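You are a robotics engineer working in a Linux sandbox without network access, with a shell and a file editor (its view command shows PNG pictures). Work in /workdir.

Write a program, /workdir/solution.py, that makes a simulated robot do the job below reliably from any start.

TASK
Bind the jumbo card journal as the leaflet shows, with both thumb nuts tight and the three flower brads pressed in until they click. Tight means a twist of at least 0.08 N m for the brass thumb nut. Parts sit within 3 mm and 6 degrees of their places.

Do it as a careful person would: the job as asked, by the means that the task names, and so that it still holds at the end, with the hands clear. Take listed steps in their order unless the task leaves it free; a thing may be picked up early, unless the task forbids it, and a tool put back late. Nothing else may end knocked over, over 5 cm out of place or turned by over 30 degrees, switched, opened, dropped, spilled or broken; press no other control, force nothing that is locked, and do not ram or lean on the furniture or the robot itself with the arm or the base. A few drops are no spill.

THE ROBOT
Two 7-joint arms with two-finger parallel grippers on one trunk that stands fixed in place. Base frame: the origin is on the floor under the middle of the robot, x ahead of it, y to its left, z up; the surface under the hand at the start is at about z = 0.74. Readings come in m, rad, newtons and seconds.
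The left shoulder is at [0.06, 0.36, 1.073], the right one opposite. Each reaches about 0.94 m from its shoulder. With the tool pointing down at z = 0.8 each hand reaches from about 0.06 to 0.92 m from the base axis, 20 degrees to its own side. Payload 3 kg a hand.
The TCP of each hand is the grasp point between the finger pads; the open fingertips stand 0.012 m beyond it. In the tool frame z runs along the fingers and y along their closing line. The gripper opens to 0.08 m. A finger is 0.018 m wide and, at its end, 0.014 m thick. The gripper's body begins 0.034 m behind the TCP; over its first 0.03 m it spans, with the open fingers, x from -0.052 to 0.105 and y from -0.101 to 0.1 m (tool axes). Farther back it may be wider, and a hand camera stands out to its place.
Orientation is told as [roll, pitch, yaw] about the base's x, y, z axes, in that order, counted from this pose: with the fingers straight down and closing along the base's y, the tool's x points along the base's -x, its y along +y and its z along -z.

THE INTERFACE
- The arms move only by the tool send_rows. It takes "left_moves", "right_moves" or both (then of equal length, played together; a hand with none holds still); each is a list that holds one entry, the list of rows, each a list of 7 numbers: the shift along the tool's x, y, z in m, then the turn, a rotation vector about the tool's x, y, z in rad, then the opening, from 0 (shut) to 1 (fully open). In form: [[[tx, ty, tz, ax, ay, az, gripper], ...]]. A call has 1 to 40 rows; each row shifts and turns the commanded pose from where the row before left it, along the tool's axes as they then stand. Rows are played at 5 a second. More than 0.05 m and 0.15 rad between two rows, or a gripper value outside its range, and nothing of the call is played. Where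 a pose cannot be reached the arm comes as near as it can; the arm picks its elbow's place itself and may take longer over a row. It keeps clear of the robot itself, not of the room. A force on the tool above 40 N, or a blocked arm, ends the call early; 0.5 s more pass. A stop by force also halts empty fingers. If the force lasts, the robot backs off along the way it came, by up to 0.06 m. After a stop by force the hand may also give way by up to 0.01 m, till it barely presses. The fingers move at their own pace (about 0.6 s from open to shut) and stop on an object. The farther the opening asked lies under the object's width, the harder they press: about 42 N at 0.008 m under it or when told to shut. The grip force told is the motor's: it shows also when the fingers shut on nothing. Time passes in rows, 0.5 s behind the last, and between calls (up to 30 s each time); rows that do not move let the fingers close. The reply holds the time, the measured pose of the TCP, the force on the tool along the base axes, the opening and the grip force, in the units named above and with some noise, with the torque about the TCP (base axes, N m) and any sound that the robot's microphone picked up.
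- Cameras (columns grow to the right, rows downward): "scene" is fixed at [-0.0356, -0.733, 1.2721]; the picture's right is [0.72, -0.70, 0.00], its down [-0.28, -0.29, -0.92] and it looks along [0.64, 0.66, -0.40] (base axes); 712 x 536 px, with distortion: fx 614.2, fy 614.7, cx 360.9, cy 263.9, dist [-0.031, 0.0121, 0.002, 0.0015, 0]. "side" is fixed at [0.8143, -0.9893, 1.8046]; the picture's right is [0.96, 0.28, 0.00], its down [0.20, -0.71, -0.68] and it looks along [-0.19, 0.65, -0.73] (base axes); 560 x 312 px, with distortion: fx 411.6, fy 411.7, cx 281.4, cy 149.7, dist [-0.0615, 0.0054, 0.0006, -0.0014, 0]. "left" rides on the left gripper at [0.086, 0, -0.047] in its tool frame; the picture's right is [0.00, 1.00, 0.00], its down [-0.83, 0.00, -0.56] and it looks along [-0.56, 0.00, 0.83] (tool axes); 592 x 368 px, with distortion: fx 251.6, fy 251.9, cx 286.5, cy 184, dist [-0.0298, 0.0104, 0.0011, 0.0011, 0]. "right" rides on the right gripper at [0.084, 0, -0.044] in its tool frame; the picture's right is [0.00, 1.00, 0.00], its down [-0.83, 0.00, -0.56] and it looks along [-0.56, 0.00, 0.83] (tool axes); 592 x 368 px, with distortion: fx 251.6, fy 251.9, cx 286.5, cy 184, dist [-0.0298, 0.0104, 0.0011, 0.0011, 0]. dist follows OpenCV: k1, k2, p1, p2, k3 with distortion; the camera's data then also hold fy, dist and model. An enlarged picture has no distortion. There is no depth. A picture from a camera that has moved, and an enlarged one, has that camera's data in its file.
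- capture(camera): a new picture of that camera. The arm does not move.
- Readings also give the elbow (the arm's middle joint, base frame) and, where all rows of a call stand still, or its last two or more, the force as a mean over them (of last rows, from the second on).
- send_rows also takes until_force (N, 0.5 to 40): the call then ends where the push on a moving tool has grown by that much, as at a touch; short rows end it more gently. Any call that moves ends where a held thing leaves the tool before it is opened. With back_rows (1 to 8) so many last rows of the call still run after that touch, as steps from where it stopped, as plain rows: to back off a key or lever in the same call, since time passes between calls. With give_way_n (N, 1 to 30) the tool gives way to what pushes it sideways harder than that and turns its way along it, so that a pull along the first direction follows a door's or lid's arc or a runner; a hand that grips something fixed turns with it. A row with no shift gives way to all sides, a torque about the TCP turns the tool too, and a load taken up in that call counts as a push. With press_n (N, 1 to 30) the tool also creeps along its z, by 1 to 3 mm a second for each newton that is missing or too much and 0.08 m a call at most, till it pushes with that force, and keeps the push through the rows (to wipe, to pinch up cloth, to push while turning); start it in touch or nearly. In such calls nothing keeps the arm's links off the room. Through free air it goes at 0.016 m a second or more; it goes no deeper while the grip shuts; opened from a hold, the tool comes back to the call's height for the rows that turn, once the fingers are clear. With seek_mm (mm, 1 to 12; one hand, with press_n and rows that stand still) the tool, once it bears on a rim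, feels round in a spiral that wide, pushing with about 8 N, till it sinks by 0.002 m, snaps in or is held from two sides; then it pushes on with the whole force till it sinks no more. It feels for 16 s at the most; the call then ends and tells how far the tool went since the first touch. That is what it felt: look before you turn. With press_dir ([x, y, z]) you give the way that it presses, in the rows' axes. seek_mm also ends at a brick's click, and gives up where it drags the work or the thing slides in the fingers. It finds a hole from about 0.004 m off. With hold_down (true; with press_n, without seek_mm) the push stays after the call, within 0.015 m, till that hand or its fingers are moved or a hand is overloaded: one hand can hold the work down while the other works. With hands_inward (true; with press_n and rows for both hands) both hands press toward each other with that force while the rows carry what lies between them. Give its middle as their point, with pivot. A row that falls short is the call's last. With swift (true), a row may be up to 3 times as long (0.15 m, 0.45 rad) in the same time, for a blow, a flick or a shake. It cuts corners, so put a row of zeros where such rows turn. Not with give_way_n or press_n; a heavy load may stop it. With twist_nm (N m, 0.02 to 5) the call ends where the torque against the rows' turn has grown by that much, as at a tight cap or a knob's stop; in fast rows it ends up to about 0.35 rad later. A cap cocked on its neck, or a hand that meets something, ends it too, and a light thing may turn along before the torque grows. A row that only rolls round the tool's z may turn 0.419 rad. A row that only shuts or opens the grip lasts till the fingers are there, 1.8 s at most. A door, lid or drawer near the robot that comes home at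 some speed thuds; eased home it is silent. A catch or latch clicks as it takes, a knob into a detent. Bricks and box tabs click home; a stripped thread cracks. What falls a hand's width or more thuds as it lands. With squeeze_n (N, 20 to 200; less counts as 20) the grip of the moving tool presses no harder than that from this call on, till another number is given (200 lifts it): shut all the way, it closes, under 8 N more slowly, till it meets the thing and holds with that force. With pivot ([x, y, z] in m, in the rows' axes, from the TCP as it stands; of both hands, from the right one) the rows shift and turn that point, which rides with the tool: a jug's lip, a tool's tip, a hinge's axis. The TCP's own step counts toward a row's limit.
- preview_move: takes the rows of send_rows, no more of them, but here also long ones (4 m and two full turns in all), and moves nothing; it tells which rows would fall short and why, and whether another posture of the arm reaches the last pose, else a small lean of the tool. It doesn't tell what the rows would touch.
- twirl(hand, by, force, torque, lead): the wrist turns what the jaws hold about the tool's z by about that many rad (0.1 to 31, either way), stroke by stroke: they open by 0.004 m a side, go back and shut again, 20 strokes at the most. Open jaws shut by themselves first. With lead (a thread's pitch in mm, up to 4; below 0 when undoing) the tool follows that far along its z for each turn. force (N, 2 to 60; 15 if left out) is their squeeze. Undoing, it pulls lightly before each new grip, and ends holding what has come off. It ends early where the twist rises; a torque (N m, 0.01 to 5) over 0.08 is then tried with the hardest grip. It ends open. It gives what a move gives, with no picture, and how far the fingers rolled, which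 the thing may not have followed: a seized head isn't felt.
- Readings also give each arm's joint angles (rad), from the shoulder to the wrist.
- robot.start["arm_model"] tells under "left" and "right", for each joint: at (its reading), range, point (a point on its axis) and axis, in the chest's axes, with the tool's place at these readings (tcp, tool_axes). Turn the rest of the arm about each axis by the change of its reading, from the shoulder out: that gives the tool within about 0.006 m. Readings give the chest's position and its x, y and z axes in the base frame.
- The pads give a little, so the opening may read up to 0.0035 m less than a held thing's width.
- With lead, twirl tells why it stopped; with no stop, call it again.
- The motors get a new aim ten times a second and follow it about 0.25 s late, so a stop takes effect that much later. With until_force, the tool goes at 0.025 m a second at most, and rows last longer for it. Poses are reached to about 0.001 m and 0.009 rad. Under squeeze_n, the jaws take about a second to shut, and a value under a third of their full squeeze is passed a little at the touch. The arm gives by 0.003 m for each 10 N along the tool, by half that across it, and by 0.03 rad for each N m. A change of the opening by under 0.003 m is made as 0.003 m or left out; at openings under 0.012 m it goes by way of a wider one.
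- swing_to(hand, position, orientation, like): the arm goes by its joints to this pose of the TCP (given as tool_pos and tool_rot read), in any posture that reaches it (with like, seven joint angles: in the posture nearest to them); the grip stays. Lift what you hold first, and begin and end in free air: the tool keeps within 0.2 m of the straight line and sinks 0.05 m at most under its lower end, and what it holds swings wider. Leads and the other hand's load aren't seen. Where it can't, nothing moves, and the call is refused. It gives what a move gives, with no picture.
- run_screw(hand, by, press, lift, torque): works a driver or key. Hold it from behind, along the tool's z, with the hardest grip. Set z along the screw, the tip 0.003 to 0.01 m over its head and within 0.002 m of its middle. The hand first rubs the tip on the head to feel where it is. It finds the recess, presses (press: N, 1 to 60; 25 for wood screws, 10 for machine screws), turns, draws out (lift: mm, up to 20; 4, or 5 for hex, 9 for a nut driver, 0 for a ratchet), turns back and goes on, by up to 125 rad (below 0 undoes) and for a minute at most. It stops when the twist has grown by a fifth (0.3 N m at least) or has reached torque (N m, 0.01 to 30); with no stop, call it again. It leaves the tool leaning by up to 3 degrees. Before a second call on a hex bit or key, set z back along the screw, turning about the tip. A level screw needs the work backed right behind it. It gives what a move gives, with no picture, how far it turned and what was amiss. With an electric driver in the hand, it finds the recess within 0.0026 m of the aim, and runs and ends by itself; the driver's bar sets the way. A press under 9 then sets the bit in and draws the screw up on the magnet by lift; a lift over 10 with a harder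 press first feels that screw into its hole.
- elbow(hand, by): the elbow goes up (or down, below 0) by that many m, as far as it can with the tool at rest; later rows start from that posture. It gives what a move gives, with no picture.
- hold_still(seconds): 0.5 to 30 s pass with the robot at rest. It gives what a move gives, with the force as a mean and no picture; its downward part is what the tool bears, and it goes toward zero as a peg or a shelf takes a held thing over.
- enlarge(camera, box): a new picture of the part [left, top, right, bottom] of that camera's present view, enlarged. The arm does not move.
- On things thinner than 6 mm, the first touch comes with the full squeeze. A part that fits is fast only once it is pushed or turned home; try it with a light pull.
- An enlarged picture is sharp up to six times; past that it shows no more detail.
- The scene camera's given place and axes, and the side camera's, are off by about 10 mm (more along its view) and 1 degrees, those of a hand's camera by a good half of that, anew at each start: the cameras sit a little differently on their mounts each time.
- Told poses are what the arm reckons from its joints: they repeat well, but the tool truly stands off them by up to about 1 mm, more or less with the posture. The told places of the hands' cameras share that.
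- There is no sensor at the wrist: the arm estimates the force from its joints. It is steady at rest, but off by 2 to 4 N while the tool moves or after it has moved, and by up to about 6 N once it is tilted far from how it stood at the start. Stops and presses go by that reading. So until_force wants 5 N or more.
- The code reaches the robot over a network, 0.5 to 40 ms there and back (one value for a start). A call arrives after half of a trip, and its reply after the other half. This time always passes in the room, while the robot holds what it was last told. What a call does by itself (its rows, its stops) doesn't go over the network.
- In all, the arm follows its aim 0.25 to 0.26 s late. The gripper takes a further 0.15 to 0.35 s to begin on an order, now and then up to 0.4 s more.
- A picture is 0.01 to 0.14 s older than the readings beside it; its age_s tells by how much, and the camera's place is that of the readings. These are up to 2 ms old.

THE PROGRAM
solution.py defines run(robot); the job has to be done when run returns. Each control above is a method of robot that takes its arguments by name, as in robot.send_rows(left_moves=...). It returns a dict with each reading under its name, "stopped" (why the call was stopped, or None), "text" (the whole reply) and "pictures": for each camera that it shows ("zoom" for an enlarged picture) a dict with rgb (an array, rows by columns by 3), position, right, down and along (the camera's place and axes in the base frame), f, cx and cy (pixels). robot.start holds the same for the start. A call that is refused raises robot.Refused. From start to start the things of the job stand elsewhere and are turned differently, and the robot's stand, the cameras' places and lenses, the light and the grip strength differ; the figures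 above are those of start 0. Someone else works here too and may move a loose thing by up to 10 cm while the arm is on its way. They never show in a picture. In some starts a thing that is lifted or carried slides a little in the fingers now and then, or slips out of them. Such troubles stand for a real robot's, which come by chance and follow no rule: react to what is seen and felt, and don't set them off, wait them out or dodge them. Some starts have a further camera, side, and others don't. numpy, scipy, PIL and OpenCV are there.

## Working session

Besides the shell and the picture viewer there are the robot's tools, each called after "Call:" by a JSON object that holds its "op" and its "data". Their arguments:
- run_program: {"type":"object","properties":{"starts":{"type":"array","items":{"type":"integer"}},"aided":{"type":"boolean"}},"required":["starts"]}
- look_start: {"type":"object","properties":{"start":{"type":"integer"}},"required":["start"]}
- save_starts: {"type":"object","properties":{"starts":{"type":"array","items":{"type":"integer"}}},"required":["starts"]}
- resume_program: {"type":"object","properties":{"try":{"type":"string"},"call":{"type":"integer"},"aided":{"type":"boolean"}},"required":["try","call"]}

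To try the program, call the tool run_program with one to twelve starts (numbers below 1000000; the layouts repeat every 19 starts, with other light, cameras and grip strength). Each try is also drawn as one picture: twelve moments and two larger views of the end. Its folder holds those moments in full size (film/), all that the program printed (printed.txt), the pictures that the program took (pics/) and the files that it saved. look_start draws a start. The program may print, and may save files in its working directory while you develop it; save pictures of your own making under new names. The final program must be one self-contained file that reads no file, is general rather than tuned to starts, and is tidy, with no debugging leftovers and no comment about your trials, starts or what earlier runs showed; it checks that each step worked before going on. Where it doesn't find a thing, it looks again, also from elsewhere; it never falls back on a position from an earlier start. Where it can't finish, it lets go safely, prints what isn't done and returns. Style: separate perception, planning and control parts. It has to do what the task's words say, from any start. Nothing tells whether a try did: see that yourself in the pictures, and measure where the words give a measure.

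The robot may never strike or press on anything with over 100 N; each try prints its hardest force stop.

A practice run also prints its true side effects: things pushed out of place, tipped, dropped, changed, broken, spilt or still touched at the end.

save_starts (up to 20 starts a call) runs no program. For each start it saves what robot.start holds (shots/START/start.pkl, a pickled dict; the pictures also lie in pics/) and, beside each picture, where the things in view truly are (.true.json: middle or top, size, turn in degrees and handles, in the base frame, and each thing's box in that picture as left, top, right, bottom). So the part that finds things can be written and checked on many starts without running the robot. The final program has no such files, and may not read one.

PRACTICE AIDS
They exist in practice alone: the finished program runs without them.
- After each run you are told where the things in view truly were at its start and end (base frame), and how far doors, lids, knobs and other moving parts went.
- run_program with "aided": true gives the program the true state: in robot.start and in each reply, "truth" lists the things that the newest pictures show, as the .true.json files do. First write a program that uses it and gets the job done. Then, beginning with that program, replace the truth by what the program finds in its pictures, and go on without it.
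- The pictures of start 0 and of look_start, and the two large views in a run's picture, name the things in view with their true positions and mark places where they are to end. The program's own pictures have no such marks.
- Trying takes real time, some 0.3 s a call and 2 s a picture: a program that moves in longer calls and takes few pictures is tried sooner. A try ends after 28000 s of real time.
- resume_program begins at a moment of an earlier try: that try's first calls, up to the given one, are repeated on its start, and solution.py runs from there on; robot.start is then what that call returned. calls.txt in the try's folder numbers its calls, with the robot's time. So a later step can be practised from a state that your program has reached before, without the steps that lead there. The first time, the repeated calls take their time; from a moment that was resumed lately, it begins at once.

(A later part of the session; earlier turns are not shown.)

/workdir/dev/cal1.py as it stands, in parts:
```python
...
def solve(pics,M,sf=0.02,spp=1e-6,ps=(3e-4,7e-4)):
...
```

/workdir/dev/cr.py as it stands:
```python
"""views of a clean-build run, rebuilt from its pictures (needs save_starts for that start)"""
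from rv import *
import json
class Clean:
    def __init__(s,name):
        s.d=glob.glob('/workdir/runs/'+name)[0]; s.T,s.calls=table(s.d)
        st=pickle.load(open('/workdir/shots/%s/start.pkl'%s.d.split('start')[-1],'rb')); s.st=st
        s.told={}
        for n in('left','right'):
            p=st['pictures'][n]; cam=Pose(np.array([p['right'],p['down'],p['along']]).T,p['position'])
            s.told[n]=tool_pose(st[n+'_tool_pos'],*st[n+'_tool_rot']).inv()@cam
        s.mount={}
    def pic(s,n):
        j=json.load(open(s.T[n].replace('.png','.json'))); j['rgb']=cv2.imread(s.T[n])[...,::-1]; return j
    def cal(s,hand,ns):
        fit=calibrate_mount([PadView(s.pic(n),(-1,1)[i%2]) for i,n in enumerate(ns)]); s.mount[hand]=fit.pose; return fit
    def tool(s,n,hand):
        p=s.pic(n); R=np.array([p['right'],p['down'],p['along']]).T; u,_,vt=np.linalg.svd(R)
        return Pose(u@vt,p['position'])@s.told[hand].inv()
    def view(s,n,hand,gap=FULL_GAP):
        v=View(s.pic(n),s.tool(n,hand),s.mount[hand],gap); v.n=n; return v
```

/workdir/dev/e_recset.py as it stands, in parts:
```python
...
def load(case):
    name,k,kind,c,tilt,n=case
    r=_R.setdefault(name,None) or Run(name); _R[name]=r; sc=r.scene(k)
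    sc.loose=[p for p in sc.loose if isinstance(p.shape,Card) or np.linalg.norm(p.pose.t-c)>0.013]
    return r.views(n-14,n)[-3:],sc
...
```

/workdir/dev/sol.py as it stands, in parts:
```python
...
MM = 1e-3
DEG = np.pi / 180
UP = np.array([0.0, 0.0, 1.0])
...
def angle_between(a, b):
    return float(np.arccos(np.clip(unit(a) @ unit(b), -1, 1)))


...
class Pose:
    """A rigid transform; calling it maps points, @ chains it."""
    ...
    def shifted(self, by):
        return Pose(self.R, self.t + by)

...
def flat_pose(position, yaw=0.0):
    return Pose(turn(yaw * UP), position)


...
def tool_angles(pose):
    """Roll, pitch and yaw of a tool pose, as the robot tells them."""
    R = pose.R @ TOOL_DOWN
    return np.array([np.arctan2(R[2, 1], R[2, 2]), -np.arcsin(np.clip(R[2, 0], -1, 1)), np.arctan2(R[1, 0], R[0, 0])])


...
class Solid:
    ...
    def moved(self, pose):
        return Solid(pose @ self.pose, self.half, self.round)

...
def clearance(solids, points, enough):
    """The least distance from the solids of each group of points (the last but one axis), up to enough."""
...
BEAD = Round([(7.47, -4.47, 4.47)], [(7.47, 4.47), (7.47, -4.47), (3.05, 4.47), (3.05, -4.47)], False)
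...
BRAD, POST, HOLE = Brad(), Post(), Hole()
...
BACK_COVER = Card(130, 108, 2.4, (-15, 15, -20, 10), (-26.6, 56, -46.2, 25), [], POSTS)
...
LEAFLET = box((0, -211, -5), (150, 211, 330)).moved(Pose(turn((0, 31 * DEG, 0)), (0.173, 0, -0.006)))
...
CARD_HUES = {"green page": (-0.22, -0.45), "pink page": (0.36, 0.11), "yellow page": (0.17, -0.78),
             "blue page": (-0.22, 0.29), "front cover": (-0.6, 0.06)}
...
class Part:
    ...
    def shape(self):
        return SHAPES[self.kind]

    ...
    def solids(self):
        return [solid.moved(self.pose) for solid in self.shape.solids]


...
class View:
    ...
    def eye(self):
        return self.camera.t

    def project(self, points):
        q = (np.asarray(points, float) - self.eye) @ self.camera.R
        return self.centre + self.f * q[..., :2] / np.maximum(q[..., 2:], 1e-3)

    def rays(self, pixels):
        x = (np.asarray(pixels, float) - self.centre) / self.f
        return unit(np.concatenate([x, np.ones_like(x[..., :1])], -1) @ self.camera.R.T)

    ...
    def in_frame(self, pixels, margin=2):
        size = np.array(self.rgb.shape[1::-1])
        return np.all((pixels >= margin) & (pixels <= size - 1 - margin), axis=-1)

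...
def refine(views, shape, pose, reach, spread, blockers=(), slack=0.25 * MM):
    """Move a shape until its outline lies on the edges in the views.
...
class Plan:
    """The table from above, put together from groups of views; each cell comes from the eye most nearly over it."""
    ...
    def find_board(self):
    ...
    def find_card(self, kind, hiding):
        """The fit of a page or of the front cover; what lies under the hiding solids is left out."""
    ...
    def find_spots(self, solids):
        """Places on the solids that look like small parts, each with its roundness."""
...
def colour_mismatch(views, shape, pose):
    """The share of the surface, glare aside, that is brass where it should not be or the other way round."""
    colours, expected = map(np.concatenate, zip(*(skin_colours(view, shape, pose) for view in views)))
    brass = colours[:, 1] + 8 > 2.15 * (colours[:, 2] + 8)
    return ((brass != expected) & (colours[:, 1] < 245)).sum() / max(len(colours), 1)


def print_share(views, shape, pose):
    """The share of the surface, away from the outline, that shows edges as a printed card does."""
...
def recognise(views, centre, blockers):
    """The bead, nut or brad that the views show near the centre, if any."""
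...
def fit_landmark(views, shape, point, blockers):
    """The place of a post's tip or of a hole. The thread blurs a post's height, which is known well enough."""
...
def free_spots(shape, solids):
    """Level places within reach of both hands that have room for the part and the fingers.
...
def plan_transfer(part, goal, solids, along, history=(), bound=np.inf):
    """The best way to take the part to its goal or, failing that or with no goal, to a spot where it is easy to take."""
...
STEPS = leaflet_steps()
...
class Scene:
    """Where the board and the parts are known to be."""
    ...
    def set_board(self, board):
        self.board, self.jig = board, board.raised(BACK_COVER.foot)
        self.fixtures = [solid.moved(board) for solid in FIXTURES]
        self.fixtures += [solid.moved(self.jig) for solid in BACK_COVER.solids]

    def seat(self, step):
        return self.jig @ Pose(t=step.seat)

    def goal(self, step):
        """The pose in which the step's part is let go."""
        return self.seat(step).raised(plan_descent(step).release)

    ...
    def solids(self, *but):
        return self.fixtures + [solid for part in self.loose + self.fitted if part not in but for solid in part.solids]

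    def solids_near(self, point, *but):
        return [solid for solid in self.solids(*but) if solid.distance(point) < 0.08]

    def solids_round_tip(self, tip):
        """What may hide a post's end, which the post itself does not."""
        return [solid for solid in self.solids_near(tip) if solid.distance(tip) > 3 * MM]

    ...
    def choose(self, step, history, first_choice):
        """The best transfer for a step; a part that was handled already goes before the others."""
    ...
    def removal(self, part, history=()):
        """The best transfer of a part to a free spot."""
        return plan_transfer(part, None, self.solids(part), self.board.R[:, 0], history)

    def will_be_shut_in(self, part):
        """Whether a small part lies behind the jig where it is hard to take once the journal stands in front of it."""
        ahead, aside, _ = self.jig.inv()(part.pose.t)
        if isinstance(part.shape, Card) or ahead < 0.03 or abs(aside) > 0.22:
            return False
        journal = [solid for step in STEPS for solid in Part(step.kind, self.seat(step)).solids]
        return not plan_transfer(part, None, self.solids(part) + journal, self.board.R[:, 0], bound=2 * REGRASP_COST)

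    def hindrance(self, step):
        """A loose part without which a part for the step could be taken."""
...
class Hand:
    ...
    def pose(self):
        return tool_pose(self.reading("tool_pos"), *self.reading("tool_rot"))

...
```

```bash
cd /workdir && cat src/30_paths.py src/32_grasps.py
```

```text
# ----------------------------------------------------------------------------
# Planning: reach, routes and viewpoints
# ----------------------------------------------------------------------------

LONGEST_STRETCH = 0.715
WIDEST_WRIST_TURN = 2.6
FARTHEST_ACROSS = 0.22
TRAVEL_HEIGHTS = (0.805, 0.85, 0.89, 0.93)
TRAVEL_MARGIN = 0.015
OVER_POSTS_Z = 0.85
PALM_MARGIN = 4 * MM


def bearing(side, point):
    """The direction from that side's shoulder to a point."""
    return float(np.arctan2(point[1] - side * SHOULDER[1], point[0] - SHOULDER[0]))


def wrist_turn(side, pose):
    """How far the last joint is from the middle of its range."""
    return wrap(tool_angles(pose)[2] - bearing(side, pose.t) + side * np.pi / 4)


def stretch(side, pose):
    """The distance from the shoulder to the wrist."""
    to_shoulder = SHOULDER * (1, side, 1) - (pose.t - 0.207 * pose.axis)
    along = to_shoulder @ pose.axis
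    return np.hypot(along, np.linalg.norm(to_shoulder - along * pose.axis) - 0.088)


def strain(side, pose):
    """A cost that grows near the arm's limits and is infinite beyond them."""
    length, twist = stretch(side, pose), abs(wrist_turn(side, pose))
    if length > LONGEST_STRETCH or twist > WIDEST_WRIST_TURN or side * pose.t[1] < -FARTHEST_ACROSS:
        return np.inf
    return (max(length - 0.685, 0) / 0.02) ** 2 + 0.08 * twist ** 2


def leaned_into_reach(side, pose, about, most=6 * DEG):
    """The pose, leaning outwards about a point by the few degrees that the arm may need to reach it."""
    axis = turn(bearing(side, about) * UP) @ (0, -1, 0)
    for _ in range(12):
        if stretch(side, pose) > LONGEST_STRETCH - 2 * MM:
            pose = pose.turned(most / 12 * axis, about)
    return pose


def drawn_into_reach(side, pose):
    away = turn(bearing(side, pose.t) * UP)[:, 0]
    return pose.shifted(-1.2 * max(stretch(side, pose) - LONGEST_STRETCH + 5 * MM, 0) * away)


def hand_clearance(solids, pose, gap, enough, shifts=np.zeros((1, 3))):
    """How far the hand is from the solids, for each shift of its pose."""
    fingers = clearance(solids, pose(finger_points(gap)) + shifts[:, None], enough)
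    palm = clearance(solids, pose(PALM_POINTS) + shifts[:, None], enough + PALM_MARGIN)
    return np.minimum(fingers, palm - PALM_MARGIN)


def path_through(side, poses, step, turn_step):
    """Poses along straight lines through the given ones, easing in and out and keeping the wrist within its range."""
    knots = np.array([np.r_[pose.t, tool_angles(pose)] for pose in poses])
    knots[:, 5] = [wrist_turn(side, pose) + bearing(side, pose.t) - side * np.pi / 4 for pose in poses]
    change = np.diff(knots, axis=0)
    lengths = np.maximum(np.linalg.norm(change[:, :3], axis=1) / step, np.linalg.norm(change[:, 3:], axis=1) / turn_step)
    marks = np.r_[0, np.cumsum(lengths + 1e-9)]
    count = int(np.ceil(marks[-1]))
    shares = np.r_[0.5, np.ones(count - 1), 0.5, 0.15] if count > 1 else np.ones(1)
    times = marks[-1] * np.cumsum(shares) / shares.sum()
    return [tool_pose(knot[:3], *knot[3:]) for knot in zip(*[np.interp(times, marks, column) for column in knots.T])]


def plan_route(side, start, end, solids, gap, load=None):
    """Waypoints that rise from the start, cross over everything and come straight down on the end.

    load holds the points of a carried part in the tool frame. If no route is quite free, the best one is given.
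    """
    def room_at(pose):
        if stretch(side, pose) > max(LONGEST_STRETCH, stretch(side, start)) + MM:
            return -1.0
        room = hand_clearance(solids, pose, round(gap, 3), TRAVEL_MARGIN)[0]
        return room if load is None else min(room, clearance(solids, pose(load), TRAVEL_MARGIN))

    def drawn_in(pose):
        away = (pose.t - SHOULDER * (1, side, 1)) * (1, 1, 0)
        return pose.shifted(-unit(away) * max(np.linalg.norm(away) - 0.58, 0))

    routes, wanted = [], min(room_at(start), room_at(end)) - MM
    for z in TRAVEL_HEIGHTS:
        first, last = (pose.at_height(max(pose.t[2], z)) for pose in (start, end))
        for waypoints in ([first, last], [first, drawn_in(first), drawn_in(last), last]):
            routes.append((min(map(room_at, path_through(side, waypoints, 0.012, 0.1))), waypoints + [end]))
            if routes[-1][0] >= max(wanted, 8 * MM):
                return routes[-1][1]
    return max(routes, key=lambda route: route[0])[1]


def plan_viewpoints(side, mount, target, solids, count, distance):
    """Tool poses from which the camera sees the target from well spread directions."""
    candidates = []
    for yaw, pitch, sideways, forward, further in product((0, -0.6, 0.6, -1.2, 1.2, -1.8, 1.8), (0, -0.3, -0.55, 0.3),
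                                                          (0, -0.6, 0.6), (-0.45, -0.1, 0.25), (0, 0.05, 0.12)):
        tool = tool_pose((0, 0, 0), 0, pitch, bearing(side, target) + yaw)
        ray = tool.R @ mount.R @ unit((sideways, forward, 1))
        tool = tool.shifted(target - (distance + further) * ray - tool(mount.t))
        cost = strain(side, tool) + 0.7 * abs(yaw) + abs(pitch) + 10 * further + 5 * max(ray[2] + 0.65, 0)
        if cost < np.inf:
            candidates.append((cost, ray, tool))
    rays, chosen = [], []

    def merit(candidate):
        cost, ray, tool = candidate
        sameness = sum(max(0.8 - angle_between(ray, other), 0) for other in rays)
        return -cost - 4 * sameness - (np.linalg.norm(tool.R - chosen[-1].R) if chosen else 0)

    while candidates and len(chosen) < count:
        candidates.sort(key=merit)
        while candidates:
            _, ray, tool = candidates.pop()
            if tool.t[2] > BOARD_Z + 0.06 and hand_clearance(solids, tool, FULL_GAP, 0.02)[0] > 0.019 \
                    and in_sight(solids, tool(mount.t), target - 0.012 * ray):
                rays.append(ray)
                chosen.append(tool)
                break
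    return chosen


def plan_sightings(side, place):
    """Tool poses near a placing pose and turned like it, so that what is seen from them shares the arm's error there."""
    heading = turn(tool_angles(place)[2] * UP)
    return [drawn_into_reach(side, place.shifted(heading @ shift).at_height(OVER_POSTS_Z + 0.005))
            for shift in ((0.03, 0.045, 0), (0, 0, 0), (0.03, -0.045, 0))]


# ----------------------------------------------------------------------------
# Planning: grasps and places
# ----------------------------------------------------------------------------

FINGER_MARGIN = 1.3 * MM
LEANS = DEG * np.array([0, -7, 7, -14, 14, -21, 21, -27, 27, -30, 32, 37, 42, 47])
SET_DOWN_LEANS = (-32 * DEG, 51 * DEG)
GRIP_SPOTS = MM * grid_points([0, -2, 2, -4, 4, -5.5, 5.5], [0], np.arange(3, 12.1, 0.75))
RELEASE_PLAY = 4 * MM
AMPLE_ROOM = 3 * MM
REGRASP_COST = 4.5

Grasp = namedtuple("Grasp", "side tool held width opening cost")
Option = namedtuple("Option", "cost least_more final side attitude width")
Transfer = namedtuple("Transfer", "part grasp place final cost")


def right_way_up(part):
    if part.shape.reversible and part.pose.axis[2] < 0:
        return Pose(frame_about(-part.pose.axis), part.pose.t)
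    return part.pose


def contact_lengths(half_height, axis):
    """For each grip spot, the length of a handle's side that lies well within the pads; axis is in the tool frame."""
    points = GRIP_SPOTS[:, None] + np.linspace(-half_height, half_height, 15)[:, None] * axis
    beyond = np.abs(points[..., ::2] - (0, 3 * MM)) - (4.5 * MM, 4.8 * MM)
    depth = 4 * MM - np.linalg.norm(np.maximum(beyond, 0), axis=-1)
    return 2 * half_height * np.clip(depth / (2.5 * MM), 0, 1).mean(1)


def grasp_attitudes(part, along):
    """Poses at the middle of a jaw line in which the jaws meet the part squarely, each with the part's width."""
    pose = right_way_up(part)
    for y, middle, width in part.shape.jaw_lines(pose, along):
        if abs(y[2]) > (0.7 if isinstance(part.shape, Card) else 0.27):
            continue
        down = unit(y[2] * y - UP)
        in_line = np.arctan2(np.cross(pose.axis, down) @ y, -pose.axis @ down)
        for lean in np.r_[LEANS, [in_line] if 2 * DEG < abs(in_line) < LEANS.max() else []]:
            z = turn(lean * y) @ down
            yield Pose(np.column_stack([np.cross(y, z), y, z]), middle), width


def fit_grasp(side, part, tool, width, solids):
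    """The firmest grasp in this attitude that keeps the hand clear of everything, if there is one."""
    pose, handle = right_way_up(part), part.shape.handle
    slide = (tool.t - pose(handle.pose.t)) @ tool.R[:, 1]
    pose = pose.shifted(slide * tool.R[:, 1])
    if abs(slide) > MM and clearance(solids, pose(part.shape.points) + 2 * MM * UP, MM) < 0:
        return None
    contact = contact_lengths(handle.half[2], pose.axis @ tool.R)
    costs = 4 * (1 - contact / (2 * handle.half[2])) ** 2 + 100 * np.abs(GRIP_SPOTS[:, 0]) - 20 * GRIP_SPOTS[:, 2]
    shifts = -GRIP_SPOTS @ tool.R.T
    order = [k for k in np.argsort(costs) if contact[k] > 2.2 * MM and strain(side, tool.shifted(shifts[k])) < np.inf]
    for batch in filter(len, np.array_split(order, [6, 24])):
        batch = batch[hand_clearance(solids, tool, round(width, 3), 2 * MM, shifts[batch]) >= FINGER_MARGIN]
        for play in (14 * MM, 8 * MM, 4 * MM) if len(batch) else ():
            opening = min(round(width + 2 * abs(slide) + play, 3), FULL_GAP)
            free = batch[hand_clearance(solids + part.solids, tool, opening, 2 * MM, shifts[batch]) >= FINGER_MARGIN]
            if len(free):
                tool = tool.shifted(shifts[free[0]])
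                return Grasp(side, tool, tool.inv() @ pose, width, opening, costs[free[0]] + 3 * MM / play)
    return None


def with_yaw(tool, yaw, about):
    return tool.turned((yaw - tool_angles(tool)[2]) * UP, about)


def place_choices(side, shape, held, goal, planned=None):
    """Tool poses in reach that bring a held part to its goal, with their costs, the easiest first.

    When a pose was planned before, the choices keep near its yaw and may lean a little to stay in reach.
    """
    tool = goal @ held.inv()
    if isinstance(shape, Card):
        choices = [(0.4 * (1 - held.R[0, 1]), tool)]
    else:
        best_yaw = tool_angles(planned)[2] if planned else bearing(side, goal.t)
        choices = [(0.3 * abs(wrap(yaw - best_yaw)), with_yaw(tool, yaw, goal.t))
                   for yaw in goal.yaw + np.arange(0, 360, 15) * DEG]
    if planned:
        choices = [(3 * cost, leaned_into_reach(side, tool, goal.t, 3 * DEG)) for cost, tool in choices]
    choices = [(cost + strain(side, tool), tool) for cost, tool in choices]
    return sorted((choice for choice in choices if choice[0] < np.inf), key=lambda choice: choice[0])


def plan_place(side, shape, held, width, goal, solids, planned=None):
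    """The cost and the tool pose of the best way to bring a held part to its goal and let go of it."""
    best = np.inf, None
    for cost, tool in place_choices(side, shape, held, goal, planned):
        if cost < best[0]:
            room = hand_clearance(solids, tool.raised(1.5 * MM), round(width + RELEASE_PLAY, 3), AMPLE_ROOM)[0]
            cost += 2 * (1 - room / AMPLE_ROOM) ** 2
            if room > (-MM if planned else 0.5 * MM) and cost < best[0]:
                best = cost, tool
    return best


def free_spots(shape, solids):
    """Level places within reach of both hands that have room for the part and the fingers.

    Those come first where the whole hand can turn round the part.
    """
    def clear(centres, radius, height):
        points = centres[:, None] + drum(radius / MM, height / MM, height / MM).surface(0.012)
        return clearance(solids, points, 0.008) > 0.0065

    radius = np.linalg.norm(shape.points, axis=1).max() + (0.015 if isinstance(shape, Card) else 0.045)
    feet = drum(radius / MM, 0, 0).surface(0.012)[::7]
    spots = []
    for z in (TABLE_Z, BOARD_Z):
        centres = grid_points(np.arange(0.39, 0.7, 0.025), np.arange(-0.2, 0.21, 0.025), [z])
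        borne = clearance(solids, (centres[:, None] + feet)[..., None, :], 0.005).max(1) < 0.003
        costs = np.hypot(centres[:, 0] - 0.52, 0.5 * centres[:, 1]) + ~clear(centres, 0.12, 0.032)
        free = borne & clear(centres, radius, 0.008) & clear(centres, radius, 0.02)
        spots.extend(zip(costs[free], centres[free]))
    return [spot for _, spot in sorted(spots, key=lambda spot: spot[0])[::3][:8]]


def righting(shape, held):
    """The tool's pitch for setting a held part down as nearly upright as the table allows, and the tilt left."""
    axis = -held.axis if shape.reversible and held.axis[2] > 0 else held.axis
    needed = np.arctan2(axis[0], -axis[2])
    pitch = np.clip(needed, *SET_DOWN_LEANS)
    return pitch, abs(needed - pitch)


def plan_set_down(side, shape, held, width, spots, solids):
    """A tool pose that sets a held part down on one of the spots, to be taken anew."""
    gap = round(width + RELEASE_PLAY, 3)
    for share in (1, 0.97, 0.94, 0.9, 0.8):
        attitude = tool_pose((0, 0, 0), 0, share * righting(shape, held)[0], 0)
        middle = attitude(held.t)
        lowest = min((attitude @ held)(shape.points)[:, 2].min(), attitude(finger_points(gap))[:, 2].min() - MM)
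        for spot, yaw in product(spots, (0, -0.4, 0.4, -0.8, 0.8, -1.2, 1.2)):
            tool = with_yaw(attitude.shifted(spot - (middle[0], middle[1], lowest)), bearing(side, spot) + yaw, spot)
            if strain(side, tool) < 1 and hand_clearance(solids, tool, gap, 2 * MM)[0] > 0:
                return tool
    return None


def transfer_options(part, goal, along, history):
    """Ways to take hold of the part, the most promising first; what the history shows as tried counts as worse."""
    shape, pose = part.shape, right_way_up(part)
    easy_lean, widest_lean = DEG * np.array({BEAD: (16, 30), BRAD: (14, 30), NUT: (8, 22)}.get(shape, (10, 22)))
    options = []
    for (attitude, width), side in product(grasp_attitudes(part, along), (-1, 1)):
        tool = attitude.shifted(-9 * MM * attitude.axis)
        if strain(side, drawn_into_reach(side, tool)) == np.inf or stretch(side, tool) > LONGEST_STRETCH + 6 * MM:
            continue
        effort = min(strain(side, tool), 3) + 3 * (1 + tool.R[2, 2]) + 4 * abs(tool.R[2, 1])
        effort += 100 * np.linalg.norm(attitude.t - pose(shape.handle.pose.t))
        effort += sum(2.0 for tried in history if tried.grasp.side == side and separation(tried.grasp.tool, tool) < 0.04)
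        held = tool.inv() @ pose
        lean = angle_between(held.axis, -UP)
        if goal and lean < widest_lean:
            for cost, _ in place_choices(side, shape, held, goal)[:1]:
                options.append(Option(effort + (lean / easy_lean) ** 2, cost, True, side, attitude, width))
        detour = REGRASP_COST * (1 + sum(not tried.final for tried in history)) + 12 * righting(shape, held)[1]
        options.append(Option(effort + detour, 0, False, side, attitude, width))
    return sorted(options, key=lambda option: option.cost + option.least_more)


def plan_transfer(part, goal, solids, along, history=(), bound=np.inf):
    """The best way to take the part to its goal or, failing that or with no goal, to a spot where it is easy to take."""
    best, spots = None, None
    for option in transfer_options(part, goal, along, history):
        if option.cost + option.least_more >= bound:
            break
        grasp = fit_grasp(option.side, part, option.attitude, option.width, solids)
        if grasp is None or option.cost + grasp.cost >= bound:
            continue
        if option.final:
            more, place = plan_place(grasp.side, part.shape, grasp.held, grasp.width, goal, solids)
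        else:
            spots = free_spots(part.shape, solids) if spots is None else spots
            more, place = 0, plan_set_down(grasp.side, part.shape, grasp.held, grasp.width, spots, solids)
        if place is not None and option.cost + grasp.cost + more < bound:
            best = Transfer(part, grasp, place, option.final, option.cost + grasp.cost + more)
            bound = best.cost - 0.3
    return best
```

```bash
cd /workdir && grep -c . runs/020_start208/calls.txt && cat > dev/e_208.py <<'EOF'
from cr import *
np.set_printoptions(precision=3,suppress=True,linewidth=150)
r=Clean('020_start208')
print(r.calls[:60])
print(r.cal('left',[5,6,12,13])[1:],r.mount['left'].t); print(r.cal('right',[16,17,22,23])[1:],r.mount['right'].t)
target=np.array([0.839,-0.104,0.754])
for n in r.calls[14:]:
    v=r.view(n,'right'); p=v.project(target)
    if v.in_frame(p,40) and (target-v.eye)@v.camera.axis>0: print(n,p.round(),round(v.f),v.tool.t)
EOF
dev/py dev/e_208.py
```

```text
1090
[1, 2, 3, 4, 5, 6, 10, 11, 12, 13, 14, 15, 16, 17, 20, 21, 22, 23, 26, 27, 28, 29, 30, 31, 35, 36, 37, 38, 39, 40, 43, 44, 45, 46, 47, 48, 51, 52, 53, 54, 55, 56, 63, 66, 70, 73, 76, 80, 84, 88, 91, 94, 98, 101, 104, 108, 112, 115, 119, 123]
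(np.float32(0.9965278), 288) [ 0.077 -0.001 -0.046]
(np.float32(0.9930556), 288) [ 0.089  0.003 -0.054]
44 [235.  84.] 641 [0.737 0.22  1.062]
54 [452.  80.] 660 [ 0.736 -0.22   1.062]
128 [279. 186.] 1115 [ 0.823 -0.111  0.842]
132 [262. 187.] 933 [ 0.865 -0.184  0.826]
135 [304. 187.] 932 [ 0.814 -0.028  0.827]
285 [ 82. 214.] 842 [0.751 0.013 0.849]
287 [ 72. 256.] 852 [0.751 0.013 0.833]
289 [ 55. 322.] 852 [0.752 0.013 0.815]
359 [368. 302.] 337 [ 0.714 -0.035  0.849]
361 [545. 148.] 446 [ 0.714 -0.035  0.849]
363 [380. 323.] 334 [ 0.714 -0.036  0.834]
373 [482. 292.] 336 [ 0.714 -0.036  0.849]
393 [ 87. 207.] 842 [0.751 0.012 0.849]
395 [ 73. 254.] 842 [0.751 0.012 0.832]
397 [ 59. 322.] 842 [0.75  0.012 0.813]
421 [218. 317.] 842 [0.679 0.013 0.849]
463 [369. 303.] 337 [ 0.715 -0.035  0.849]
465 [546. 148.] 446 [ 0.715 -0.035  0.849]
467 [376. 325.] 336 [ 0.716 -0.036  0.834]
477 [472. 276.] 319 [ 0.715 -0.035  0.849]
495 [ 83. 203.] 842 [0.752 0.013 0.849]
497 [ 72. 253.] 842 [0.751 0.013 0.833]
499 [ 58. 326.] 842 [0.751 0.013 0.812]
571 [367. 305.] 338 [ 0.715 -0.035  0.849]
573 [545. 151.] 446 [ 0.715 -0.035  0.849]
575 [379. 325.] 335 [ 0.715 -0.035  0.833]
585 [462. 259.] 300 [ 0.715 -0.035  0.849]
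640 [214. 314.] 842 [0.68  0.013 0.849]
679 [365. 303.] 337 [ 0.715 -0.035  0.849]
681 [542. 149.] 446 [ 0.715 -0.035  0.849]
683 [379. 325.] 335 [ 0.714 -0.034  0.835]
693 [451. 241.] 278 [ 0.715 -0.035  0.849]
749 [232.  91.] 641 [0.736 0.22  1.061]
760 [455.  83.] 660 [ 0.736 -0.22   1.062]
768 [287. 172.] 1124 [ 0.82  -0.113  0.85 ]
771 [241. 177.] 939 [ 0.862 -0.186  0.834]
775 [334. 176.] 931 [ 0.81  -0.029  0.833]
872 [73. 82.] 641 [0.781 0.301 1.053]
884 [113.  75.] 647 [ 0.78  -0.299  1.054]
891 [292. 157.] 1115 [ 0.822 -0.112  0.851]
894 [246. 158.] 939 [ 0.863 -0.185  0.835]
897 [335. 160.] 931 [ 0.812 -0.029  0.835]
989 [330. 109.] 641 [0.762 0.15  1.053]
999 [343. 105.] 660 [ 0.761 -0.15   1.054]
1008 [275. 164.] 1115 [ 0.821 -0.111  0.851]
1011 [229. 166.] 939 [ 0.862 -0.183  0.835]
1015 [329. 163.] 931 [ 0.81  -0.028  0.835]
```

```bash
cd /workdir && python3 dev/pic.py 020_start208 128 132 135 768 771 775 && echo ok
```

```text
ok
```

View /workdir/pics/m.png

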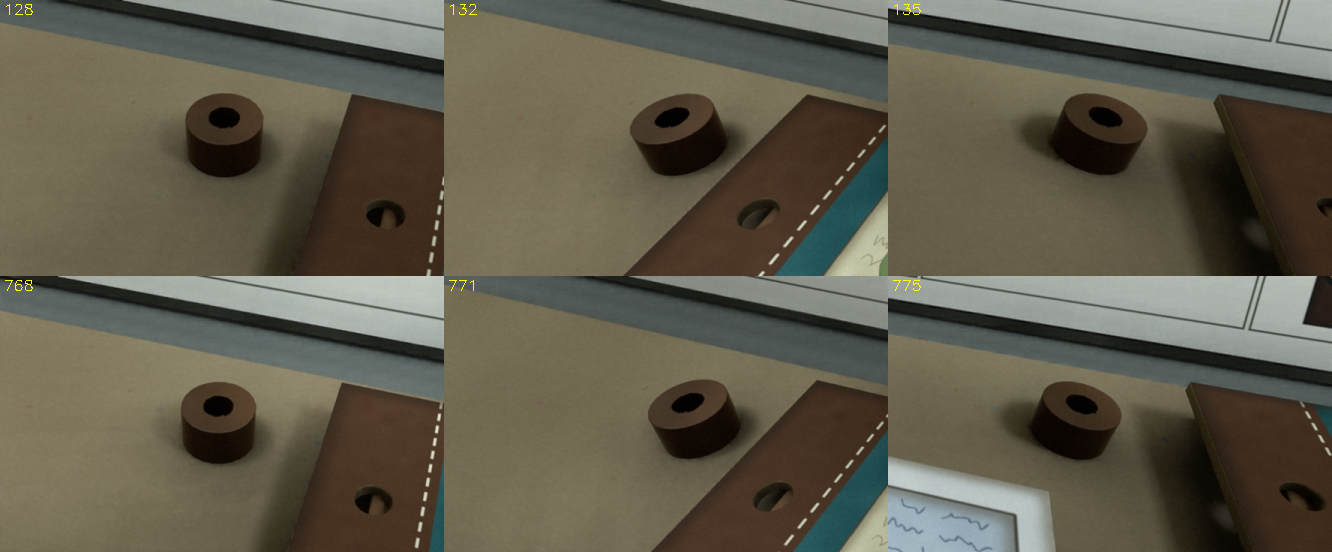

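```bash
cd /workdir && cat > dev/e_208.py <<'EOF'
from cr import *
np.set_printoptions(precision=4,suppress=True,linewidth=150)
r=Clean('020_start208')
r.cal('left',[5,6,12,13]); r.cal('right',[16,17,22,23])
target=np.array([0.839,-0.104,0.754])
def survey(first):
    k=r.calls.index(first); ns=r.calls[k:k+24]
    return Plan([[r.view(n,('left','right')[g%2]) for n in ns[6*g:6*g+6]] for g in range(4)])
plan=survey(26)
sc=Scene(); sc.set_board(plan.find_board()); print('board',sc.board.t,sc.board.yaw/DEG)
for kind in CARD_HUES:
    f=plan.find_card(kind,[LEAFLET.moved(sc.board),BACK_COVER.sheet.moved(sc.jig)]); print(kind,f.pose.t,round(f.pose.yaw/DEG,1),round(angle_between(f.pose.axis,UP)/DEG,1),f.support)
    sc.loose.append(Part(kind,f.pose))
for p,q in plan.find_spots(sc.solids()):
    if np.linalg.norm(p-target)<0.03:
        print('spot',p,q)
        vs=[r.view(n,'right') for n in (128,132,135)]
        part=recognise(vs,p,sc.solids_near(p)); print(part and (part.kind,part.pose.t))
        part=recognise(vs,p,[s for s in sc.fixtures]); print(part and (part.kind,part.pose.t))
        f=refine(vs,BEAD,Pose(t=target),2*MM,[0.002]*3+[0.2]*3,sc.solids_near(p),0.5*MM); print(f.pose.t,f.support,f.count)
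        print(colour_mismatch(vs,BEAD,f.pose),print_share(vs,BEAD,f.pose),clearance(sc.solids_near(p),f.pose(BEAD.points),0.0))
EOF
dev/py dev/e_208.py
```

```text
board [ 0.714 -0.026  0.75 ] -0.19999999999999662
green page [0.6445 0.1161 0.7522] 0.2 0.3 0.79492533
pink page [0.824  0.283  0.7526] -73.6 0.7 0.82610786
yellow page [0.5909 0.3153 0.7515] 0.3 0.4 0.9202899
blue page [0.7886 0.1159 0.7524] 0.1 0.2 0.7885814
front cover [ 0.786  -0.1782  0.76  ] -0.2 1.3 0.6487245
spot [ 0.8354 -0.1036  0.757 ] 0.9377880096435547
('brown bead', array([ 0.8391, -0.1021,  0.7544]))
('brown bead', array([ 0.8391, -0.1021,  0.7544]))
[ 0.8391 -0.1022  0.7544] 0.969112 259
0.0 0.0603448275862069 -0.00013982430157843517
```

```bash
cd /workdir && cat dev/e_shut.py; cat > dev/e_208b.py <<'EOF'
from cr import *
import time
np.set_printoptions(precision=4,suppress=True,linewidth=150)
def desc(t): return t and (t.final,round(t.cost,2),'LR'[t.grasp.side<0],np.round(tool_angles(t.grasp.tool)/DEG),t.grasp.opening)
for dx,dy in ((0,0),(0,1.5),(-1,1.5),(1,1.5),(0,3)):
    sc=Scene(); sc.set_board(flat_pose((0.7148+dx*MM,-0.030+dy*MM,0.75),-0.2*DEG))
    cover=Part('front cover',flat_pose((0.787,-0.1782,0.7604),0)); bead=Part('brown bead',Pose(t=(0.8391,-0.1021,0.7544)))
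    sc.loose=[cover,bead]
    t0=time.time()
    journal = [solid for step in STEPS for solid in Part(step.kind, sc.seat(step)).solids]
    print((dx,dy),'shut',sc.will_be_shut_in(bead),'w/journal',desc(plan_transfer(bead,None,sc.solids(bead)+journal,sc.board.R[:,0])),'removal now',desc(sc.removal(bead)),'step0',desc(sc.choose(STEPS[0],[],None)))
    sc.fitted=[Part(s.kind,sc.seat(s)) for s in STEPS[:13]]
    print('   step13',desc(sc.choose(STEPS[13],[],None)),'hindrance',sc.hindrance(STEPS[13]),'cover removal',desc(sc.removal(cover)),round(time.time()-t0))
EOF
dev/py dev/e_208b.py
```

```text
from rv import *
import os,time
seen=set()
for d in sorted(glob.glob('/workdir/runs/01[56]_*'))[::-1]:
    l=int(d.split('start')[1])%19
    if l in seen or l%2!=int(sys.argv[1]): continue
    seen.add(l); sc=Run(os.path.basename(d)).scene(0); t0=time.time(); out=[]
    for p in sc.loose:
        if sc.will_be_shut_in(p): t=sc.removal(p); out.append((p.kind,p.pose.t[:2].round(3).tolist(),t and (float(round(t.cost,1)),(tool_angles(t.grasp.tool)/DEG).round().astype(int).tolist())))
    print(l,round(time.time()-t0),out)
(0, 0) shut True w/journal None removal now (False, np.float64(8.43), 'R', array([  0.,  37., 135.]), np.float64(0.019)) step0 (True, np.float64(7.01), 'R', array([  0.,  21., 135.]), np.float64(0.023))
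   step13 None hindrance None cover removal (False, np.float64(5.22), 'R', array([ 0., -0., 90.]), np.float64(0.044)) 38
(0, 1.5) shut True w/journal None removal now (False, np.float64(8.43), 'R', array([  0.,  37., 135.]), np.float64(0.019)) step0 (True, np.float64(7.01), 'R', array([  0.,  21., 135.]), np.float64(0.023))
   step13 None hindrance None cover removal (False, np.float64(5.22), 'R', array([ 0., -0., 90.]), np.float64(0.044)) 34
(-1, 1.5) shut True w/journal None removal now (False, np.float64(8.43), 'R', array([  0.,  37., 135.]), np.float64(0.019)) step0 (True, np.float64(7.0), 'R', array([  0.,  21., 135.]), np.float64(0.023))
   step13 None hindrance None cover removal (False, np.float64(5.22), 'R', array([ 0., -0., 90.]), np.float64(0.044)) 33
(1, 1.5) shut True w/journal None removal now (False, np.float64(8.43), 'R', array([  0.,  37., 135.]), np.float64(0.019)) step0 (True, np.float64(7.01), 'R', array([  0.,  21., 135.]), np.float64(0.023))
   step13 None hindrance None cover removal (False, np.float64(5.22), 'R', array([ 0., -0., 90.]), np.float64(0.044)) 33
(0, 3) shut True w/journal None removal now (False, np.float64(8.43), 'R', array([  0.,  37., 135.]), np.float64(0.019)) step0 (True, np.float64(7.38), 'R', array([  0.,  21., 135.]), np.float64(0.019))
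   step13 None hindrance None cover removal (False, np.float64(5.22), 'R', array([ 0., -0., 90.]), np.float64(0.044)) 32
```

```bash
cd /workdir && cat > dev/e_208c.py <<'EOF'
from cr import *
np.set_printoptions(precision=4,suppress=True,linewidth=150)
def desc(t): return t and (t.final,round(t.cost,2),'LR'[t.grasp.side<0],np.round(tool_angles(t.grasp.tool)/DEG),t.grasp.opening)
r=Clean('020_start208')
r.cal('left',[5,6,12,13]); r.cal('right',[16,17,22,23])
def survey(first):
    k=r.calls.index(first); ns=r.calls[k:k+24]
    return Plan([[r.view(n,('left','right')[g%2]) for n in ns[6*g:6*g+6]] for g in range(4)])
plan=survey(26)
sc=Scene(); sc.set_board(plan.find_board())
step=STEPS[1]; post=sc.seat(step).t; point=sc.jig(step.points)[0]
f=fit_landmark([r.view(n,'left') for n in(63,66,70)],POST,point,sc.solids_round_tip(point)); print('post',f.pose.t-point,f.support)
sc.set_board(sc.board.shifted((f.pose.t-point)*(1,1,0))); print('board',sc.board.t)
for kind in CARD_HUES:
    f=plan.find_card(kind,[LEAFLET.moved(sc.board),BACK_COVER.sheet.moved(sc.jig)]); print(kind,f.pose.t,round(f.pose.yaw/DEG,1),round(angle_between(f.pose.axis,UP)/DEG,1),f.support)
    sc.loose.append(Part(kind,f.pose))
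for n in r.calls:
    if 70<n<300: t=r.tool(n,'right'); print(n,t.t,np.round(tool_angles(t)/DEG),end=' | ')
print()
for t in json.load(open('/workdir/shots/208/pics/000_scene.true.json'))['things'] if 0 else []: pass
P=lambda ps:[(p.kind,p.pose.R,p.pose.t) for p in ps]
pickle.dump(dict(B=(sc.board.R,sc.board.t),loose=P(sc.loose),spots=plan.find_spots(sc.solids())),open('/tmp/s208.pkl','wb'))
for p,q in plan.find_spots(sc.solids())[:22]: print(p,round(q,2))
EOF
dev/py dev/e_208c.py
```

```text
post [ 0.0005 -0.0036  0.0002] 0.9100376
board [ 0.7145 -0.0296  0.75  ]
green page [0.6445 0.1161 0.7522] 0.2 0.3 0.79492533
pink page [0.824  0.283  0.7526] -73.6 0.7 0.82610786
yellow page [0.5909 0.3153 0.7515] 0.3 0.4 0.9202899
blue page [0.7886 0.1159 0.7524] 0.1 0.2 0.7885814
front cover [ 0.786  -0.1782  0.76  ] -0.2 1.3 0.6487245
73 [0.5968 0.2593 0.8208] [  0.   0. -20.] | 76 [0.583  0.0957 0.8395] [  0.   0. -20.] | 80 [0.4832 0.212  0.8406] [  0.   0. -20.] | 84 [0.7695 0.1999 0.8332] [  0.  -0. -19.] | 88 [0.757  0.0367 0.8532] [  0.  -0. -19.] | 91 [0.692 0.14  0.82 ] [  0.  -0. -19.] | 94 [0.5929 0.0324 0.82  ] [ -0.   0. -39.] | 98 [ 0.5251 -0.1166  0.839 ] [ -0.   0. -39.] | 101 [0.4708 0.0264 0.8404] [ -0.   0. -39.] | 104 [ 0.7863 -0.0242  0.8472] [  0. -17. -28.] | 108 [0.8441 0.0328 0.8621] [  0. -31. -28.] | 112 [ 0.7712 -0.1029  0.8641] [  0. -31. -28.] | 115 [0.6581 0.0202 0.8297] [ -0.  -0. -37.] | 119 [ 0.5978 -0.1318  0.8496] [ -0.   0. -37.] | 123 [ 0.5659 -0.0142  0.8169] [ -0.   0. -37.] | 128 [ 0.8235 -0.1115  0.8425] [  0. -17.  18.] | 132 [ 0.865  -0.184   0.8264] [  0. -17.  18.] | 135 [ 0.8135 -0.0284  0.8266] [  0. -17.  18.] | 138 [ 0.6138 -0.1713  0.8124] [-0. -0. 27.] | 142 [ 0.5787 -0.0114  0.8299] [-0. -0. 27.] | 145 [ 0.4953 -0.1403  0.831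 ] [-0.  0. 27.] | 148 [ 0.5136 -0.2336  0.8126] [-0.  0. 26.] | 151 [ 0.482  -0.0728  0.8307] [ 0. -0. 26.] | 155 [ 0.3954 -0.1991  0.8307] [ 0.  0. 26.] | 159 [ 0.5669 -0.2554  0.8129] [-0. -0. 21.] | 163 [ 0.5495 -0.0926  0.8304] [-0. -0. 21.] | 166 [ 0.4527 -0.2119  0.8307] [-0. -0. 21.] | 169 [ 0.744  -0.2774  0.8226] [ 0. -0. 14.] | 172 [ 0.7462 -0.1135  0.8399] [ 0.  0. 14.] | 176 [ 0.6363 -0.2198  0.8406] [ 0.  0. 14.] | 179 [ 0.6448 -0.2921  0.8222] [ 0.  0. 15.] | 183 [ 0.6438 -0.1283  0.8403] [ 0.  0. 15.] | 187 [ 0.5361 -0.2363  0.841 ] [ 0.  0. 15.] | 190 [ 0.5981 -0.3053  0.8122] [ 0.  0. 15.] | 194 [ 0.5971 -0.1412  0.8302] [-0.  0. 15.] | 197 [ 0.4886 -0.2492  0.8306] [-0.  0. 15.] | 201 [ 0.7387 -0.3558  0.8233] [-0. -0.  8.] | 204 [ 0.7596 -0.1927  0.8406] [-0. -0.  8.] | 207 [ 0.6378 -0.2856  0.8412] [-0. -0.  8.] | 211 [ 0.6596 -0.3583  0.8225] [-0. -0.  8.] | 214 [ 0.6776 -0.1951  0.84  ] [-0. -0.  8.] | 218 [ 0.5574 -0.2895  0.8406] [-0. -0.  8.] | 221 [ 0.8835 -0.3753  0.8558] [  0. -17.   4.] | 224 [ 0.8725 -0.2226  0.8559] [  0. -17.   4.] | 227 [ 0.8274 -0.3032  0.8422] [  0. -17.   4.] | 231 [ 0.8339 -0.3719  0.8424] [-0.  0. -1.] | 235 [ 0.8227 -0.4799  0.8602] [-0.  0. -1.] | 239 [ 0.8254 -0.2644  0.86  ] [-0.  0. -1.] | 242 [ 0.8098 -0.0396  0.794 ] [ -0. -21.  60.] | 246 [ 0.8101 -0.0385  0.7941] [ -0. -21.  60.] | 256 [ 0.5637 -0.0234  0.8102] [-0. -0. 42.] | 260 [0.4881 0.1226 0.8281] [-0. -0. 42.] | 263 [ 0.4415 -0.0226  0.8288] [ 0.  0. 42.] | 269 [0.786  0.0418 0.8545] [  0.   1. -30.] | 272 [0.7514 0.0122 0.8545] [  0.   1. -30.] | 275 [ 0.7475 -0.0371  0.8545] [  0.   1. -30.] | 279 [0.5566 0.1837 0.7828] [-0. -0. -0.] | 285 [0.7513 0.0126 0.8493] [  0.   1. -30.] | 287 [0.7514 0.0128 0.8334] [  0.  -1. -30.] | 289 [0.7518 0.0132 0.8148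] [  0.  -1. -30.] | 293 [0.7517 0.0127 0.8494] [  0.  -1. -30.] | 299 [0.6801 0.0132 0.8547] [-0.  0. 30.] | 
[ 0.7012 -0.2002  0.757 ] 0.99
[ 0.5976 -0.0404  0.757 ] 0.99
[ 0.8087 -0.0385  0.757 ] 0.99
[ 0.4554 -0.1663  0.747 ] 0.99
[0.6191 0.2888 0.758 ] 0.97
[ 0.5537 -0.2282  0.747 ] 0.97
[ 0.7052 -0.2742  0.757 ] 0.97
[0.6181 0.3281 0.758 ] 0.96
[ 0.8216 -0.3689  0.757 ] 0.94
[0.5601 0.2858 0.758 ] 0.94
[ 0.8354 -0.1036  0.757 ] 0.94
[ 0.9305 -0.1693  0.822 ] 0.94
[ 0.6243 -0.2772  0.757 ] 0.93
[0.5567 0.1835 0.747 ] 0.93
[ 0.8393 -0.2979  0.757 ] 0.93
[ 0.9304 -0.2057  0.823 ] 0.93
[ 0.5152 -0.1846  0.747 ] 0.92
[0.8166 0.2801 0.768 ] 0.92
[ 0.5304 -0.0254  0.747 ] 0.91
[ 0.6006 -0.215   0.757 ] 0.91
[ 0.9179 -0.166   0.802 ] 0.9
[ 0.8987 -0.1665  0.769 ] 0.9
```

```bash
cd /workdir && cat > dev/e_208d.py <<'EOF'
from cr import *
import os,time
np.set_printoptions(precision=4,suppress=True,linewidth=150)
def desc(t): return t and (t.final,round(t.cost,2),'LR'[t.grasp.side<0],np.round(tool_angles(t.grasp.tool)/DEG),t.grasp.opening)
def load():
    d=pickle.load(open('/tmp/s208b.pkl','rb')); sc=Scene(); sc.set_board(Pose(*d['B'])); sc.loose=[Part(k,Pose(R,t)) for k,R,t in d['loose']]; return sc
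if not os.path.exists('/tmp/s208b.pkl'):
    r=Clean('020_start208')
    r.cal('left',[5,6,12,13]); r.cal('right',[16,17,22,23])
    d=pickle.load(open('/tmp/s208.pkl','rb')); sc=Scene(); sc.set_board(Pose(*d['B'])); sc.loose=[Part(k,Pose(R,t)) for k,R,t in d['loose']]
    ns=[n for n in r.calls if 70<n<240]+[256,260,263]
    for k in range(0,len(ns),3):
        hand='left' if ns[k]<125 else 'right'
        vs=[r.view(n,hand) for n in ns[k:k+3]]
        A=np.zeros((3,3)); b=np.zeros(3)
        for v in vs: ray=v.rays(np.array(v.rgb.shape[1::-1])/2); M=np.eye(3)-np.outer(ray,ray); A+=M; b+=M@v.eye
        p=np.linalg.solve(A,b); part=recognise(vs,p,sc.solids_near(p)); print(ns[k],p,part and (part.kind,part.pose.t,round(angle_between(part.pose.axis,UP)/DEG,1)),flush=True)
        if part and ns[k]!=104: sc.loose.append(part)
    pickle.dump(dict(B=d['B'],loose=[(p.kind,p.pose.R,p.pose.t) for p in sc.loose]),open('/tmp/s208b.pkl','wb'))
if __name__=='__main__':
    sc=load(); bead=min(sc.loose,key=lambda p:np.linalg.norm(p.pose.t-(0.839,-0.104,0.754)))
    journal = [solid for step in STEPS for solid in Part(step.kind, sc.seat(step)).solids]
    print('spots',free_spots(BEAD,sc.solids(bead)))
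    print('shut',sc.will_be_shut_in(bead),'w/journal',desc(plan_transfer(bead,None,sc.solids(bead)+journal,sc.board.R[:,0])),'removal now',desc(sc.removal(bead)))
    for k in (0,1): print('step',k,desc(plan_transfer(bead,sc.goal(STEPS[k]),sc.solids(bead),sc.board.R[:,0])))
EOF
timeout 560 dev/py dev/e_208d.py
```

```text
73 [0.5558 0.1838 0.7476] ('brown bead', array([0.5552, 0.1833, 0.7444]), 0.9)
84 [0.73   0.1242 0.7605] None
94 [ 0.5299 -0.0246  0.7473] ('brad', array([ 0.5312, -0.0296,  0.7488]), 0.7)
104 [ 0.8078 -0.0378  0.7572] ('white bead', array([ 0.8099, -0.0404,  0.7544]), 0.5)
115 [ 0.598  -0.0398  0.7575] ('white bead', array([ 0.5991, -0.0425,  0.7545]), 0.5)
128 [ 0.8348 -0.1032  0.7576] ('brown bead', array([ 0.8391, -0.1021,  0.7544]), 0.2)
138 [ 0.5545 -0.1063  0.7477] ('brad', array([ 0.5574, -0.1085,  0.7479]), 44.2)
148 [ 0.4553 -0.1671  0.7472] ('white bead', array([ 0.457 , -0.1671,  0.7445]), 0.1)
159 [ 0.5148 -0.1843  0.7477] ('brown bead', array([ 0.5154, -0.1842,  0.7444]), 0.2)
169 [ 0.7008 -0.2     0.7574] ('white bead', array([ 0.7016, -0.2005,  0.7547]), 0.0)
179 [ 0.6002 -0.2159  0.7575] ('brown bead', array([ 0.6028, -0.2155,  0.7545]), 0.2)
190 [ 0.5533 -0.2289  0.7476] ('brad', array([ 0.5537, -0.2286,  0.7493]), 0.2)
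201 [ 0.7049 -0.2741  0.7573] ('nut', array([ 0.706 , -0.2735,  0.7566]), 0.2)
211 [ 0.6237 -0.2769  0.7575] ('brown bead', array([ 0.6271, -0.2785,  0.7542]), 0.2)
221 [ 0.8408 -0.2985  0.7575] ('nut', array([ 0.8409, -0.2973,  0.7568]), 0.1)
231 [ 0.821  -0.3686  0.7576] ('brown bead', array([ 0.8241, -0.3713,  0.7542]), 0.3)
256 [0.4893 0.0252 0.7451] ('white bead', array([0.489 , 0.0248, 0.7446]), 0.1)
spots [array([0.49, 0.1 , 0.74]), array([ 0.465, -0.075,  0.74 ]), array([0.49, 0.15, 0.74]), array([ 0.44, -0.05,  0.74]), array([0.465, 0.15 , 0.74 ]), array([0.44 , 0.125, 0.74 ]), array([ 0.415, -0.   ,  0.74 ]), array([0.415, 0.05 , 0.74 ])]
shut True w/journal None removal now (False, np.float64(5.69), 'R', array([  0., -21.,  45.]), np.float64(0.029))
step 0 (True, np.float64(2.93), 'R', array([  0., -21.,  45.]), np.float64(0.029))
step 1 (True, np.float64(2.94), 'R', array([  0., -21.,  45.]), np.float64(0.029))
```

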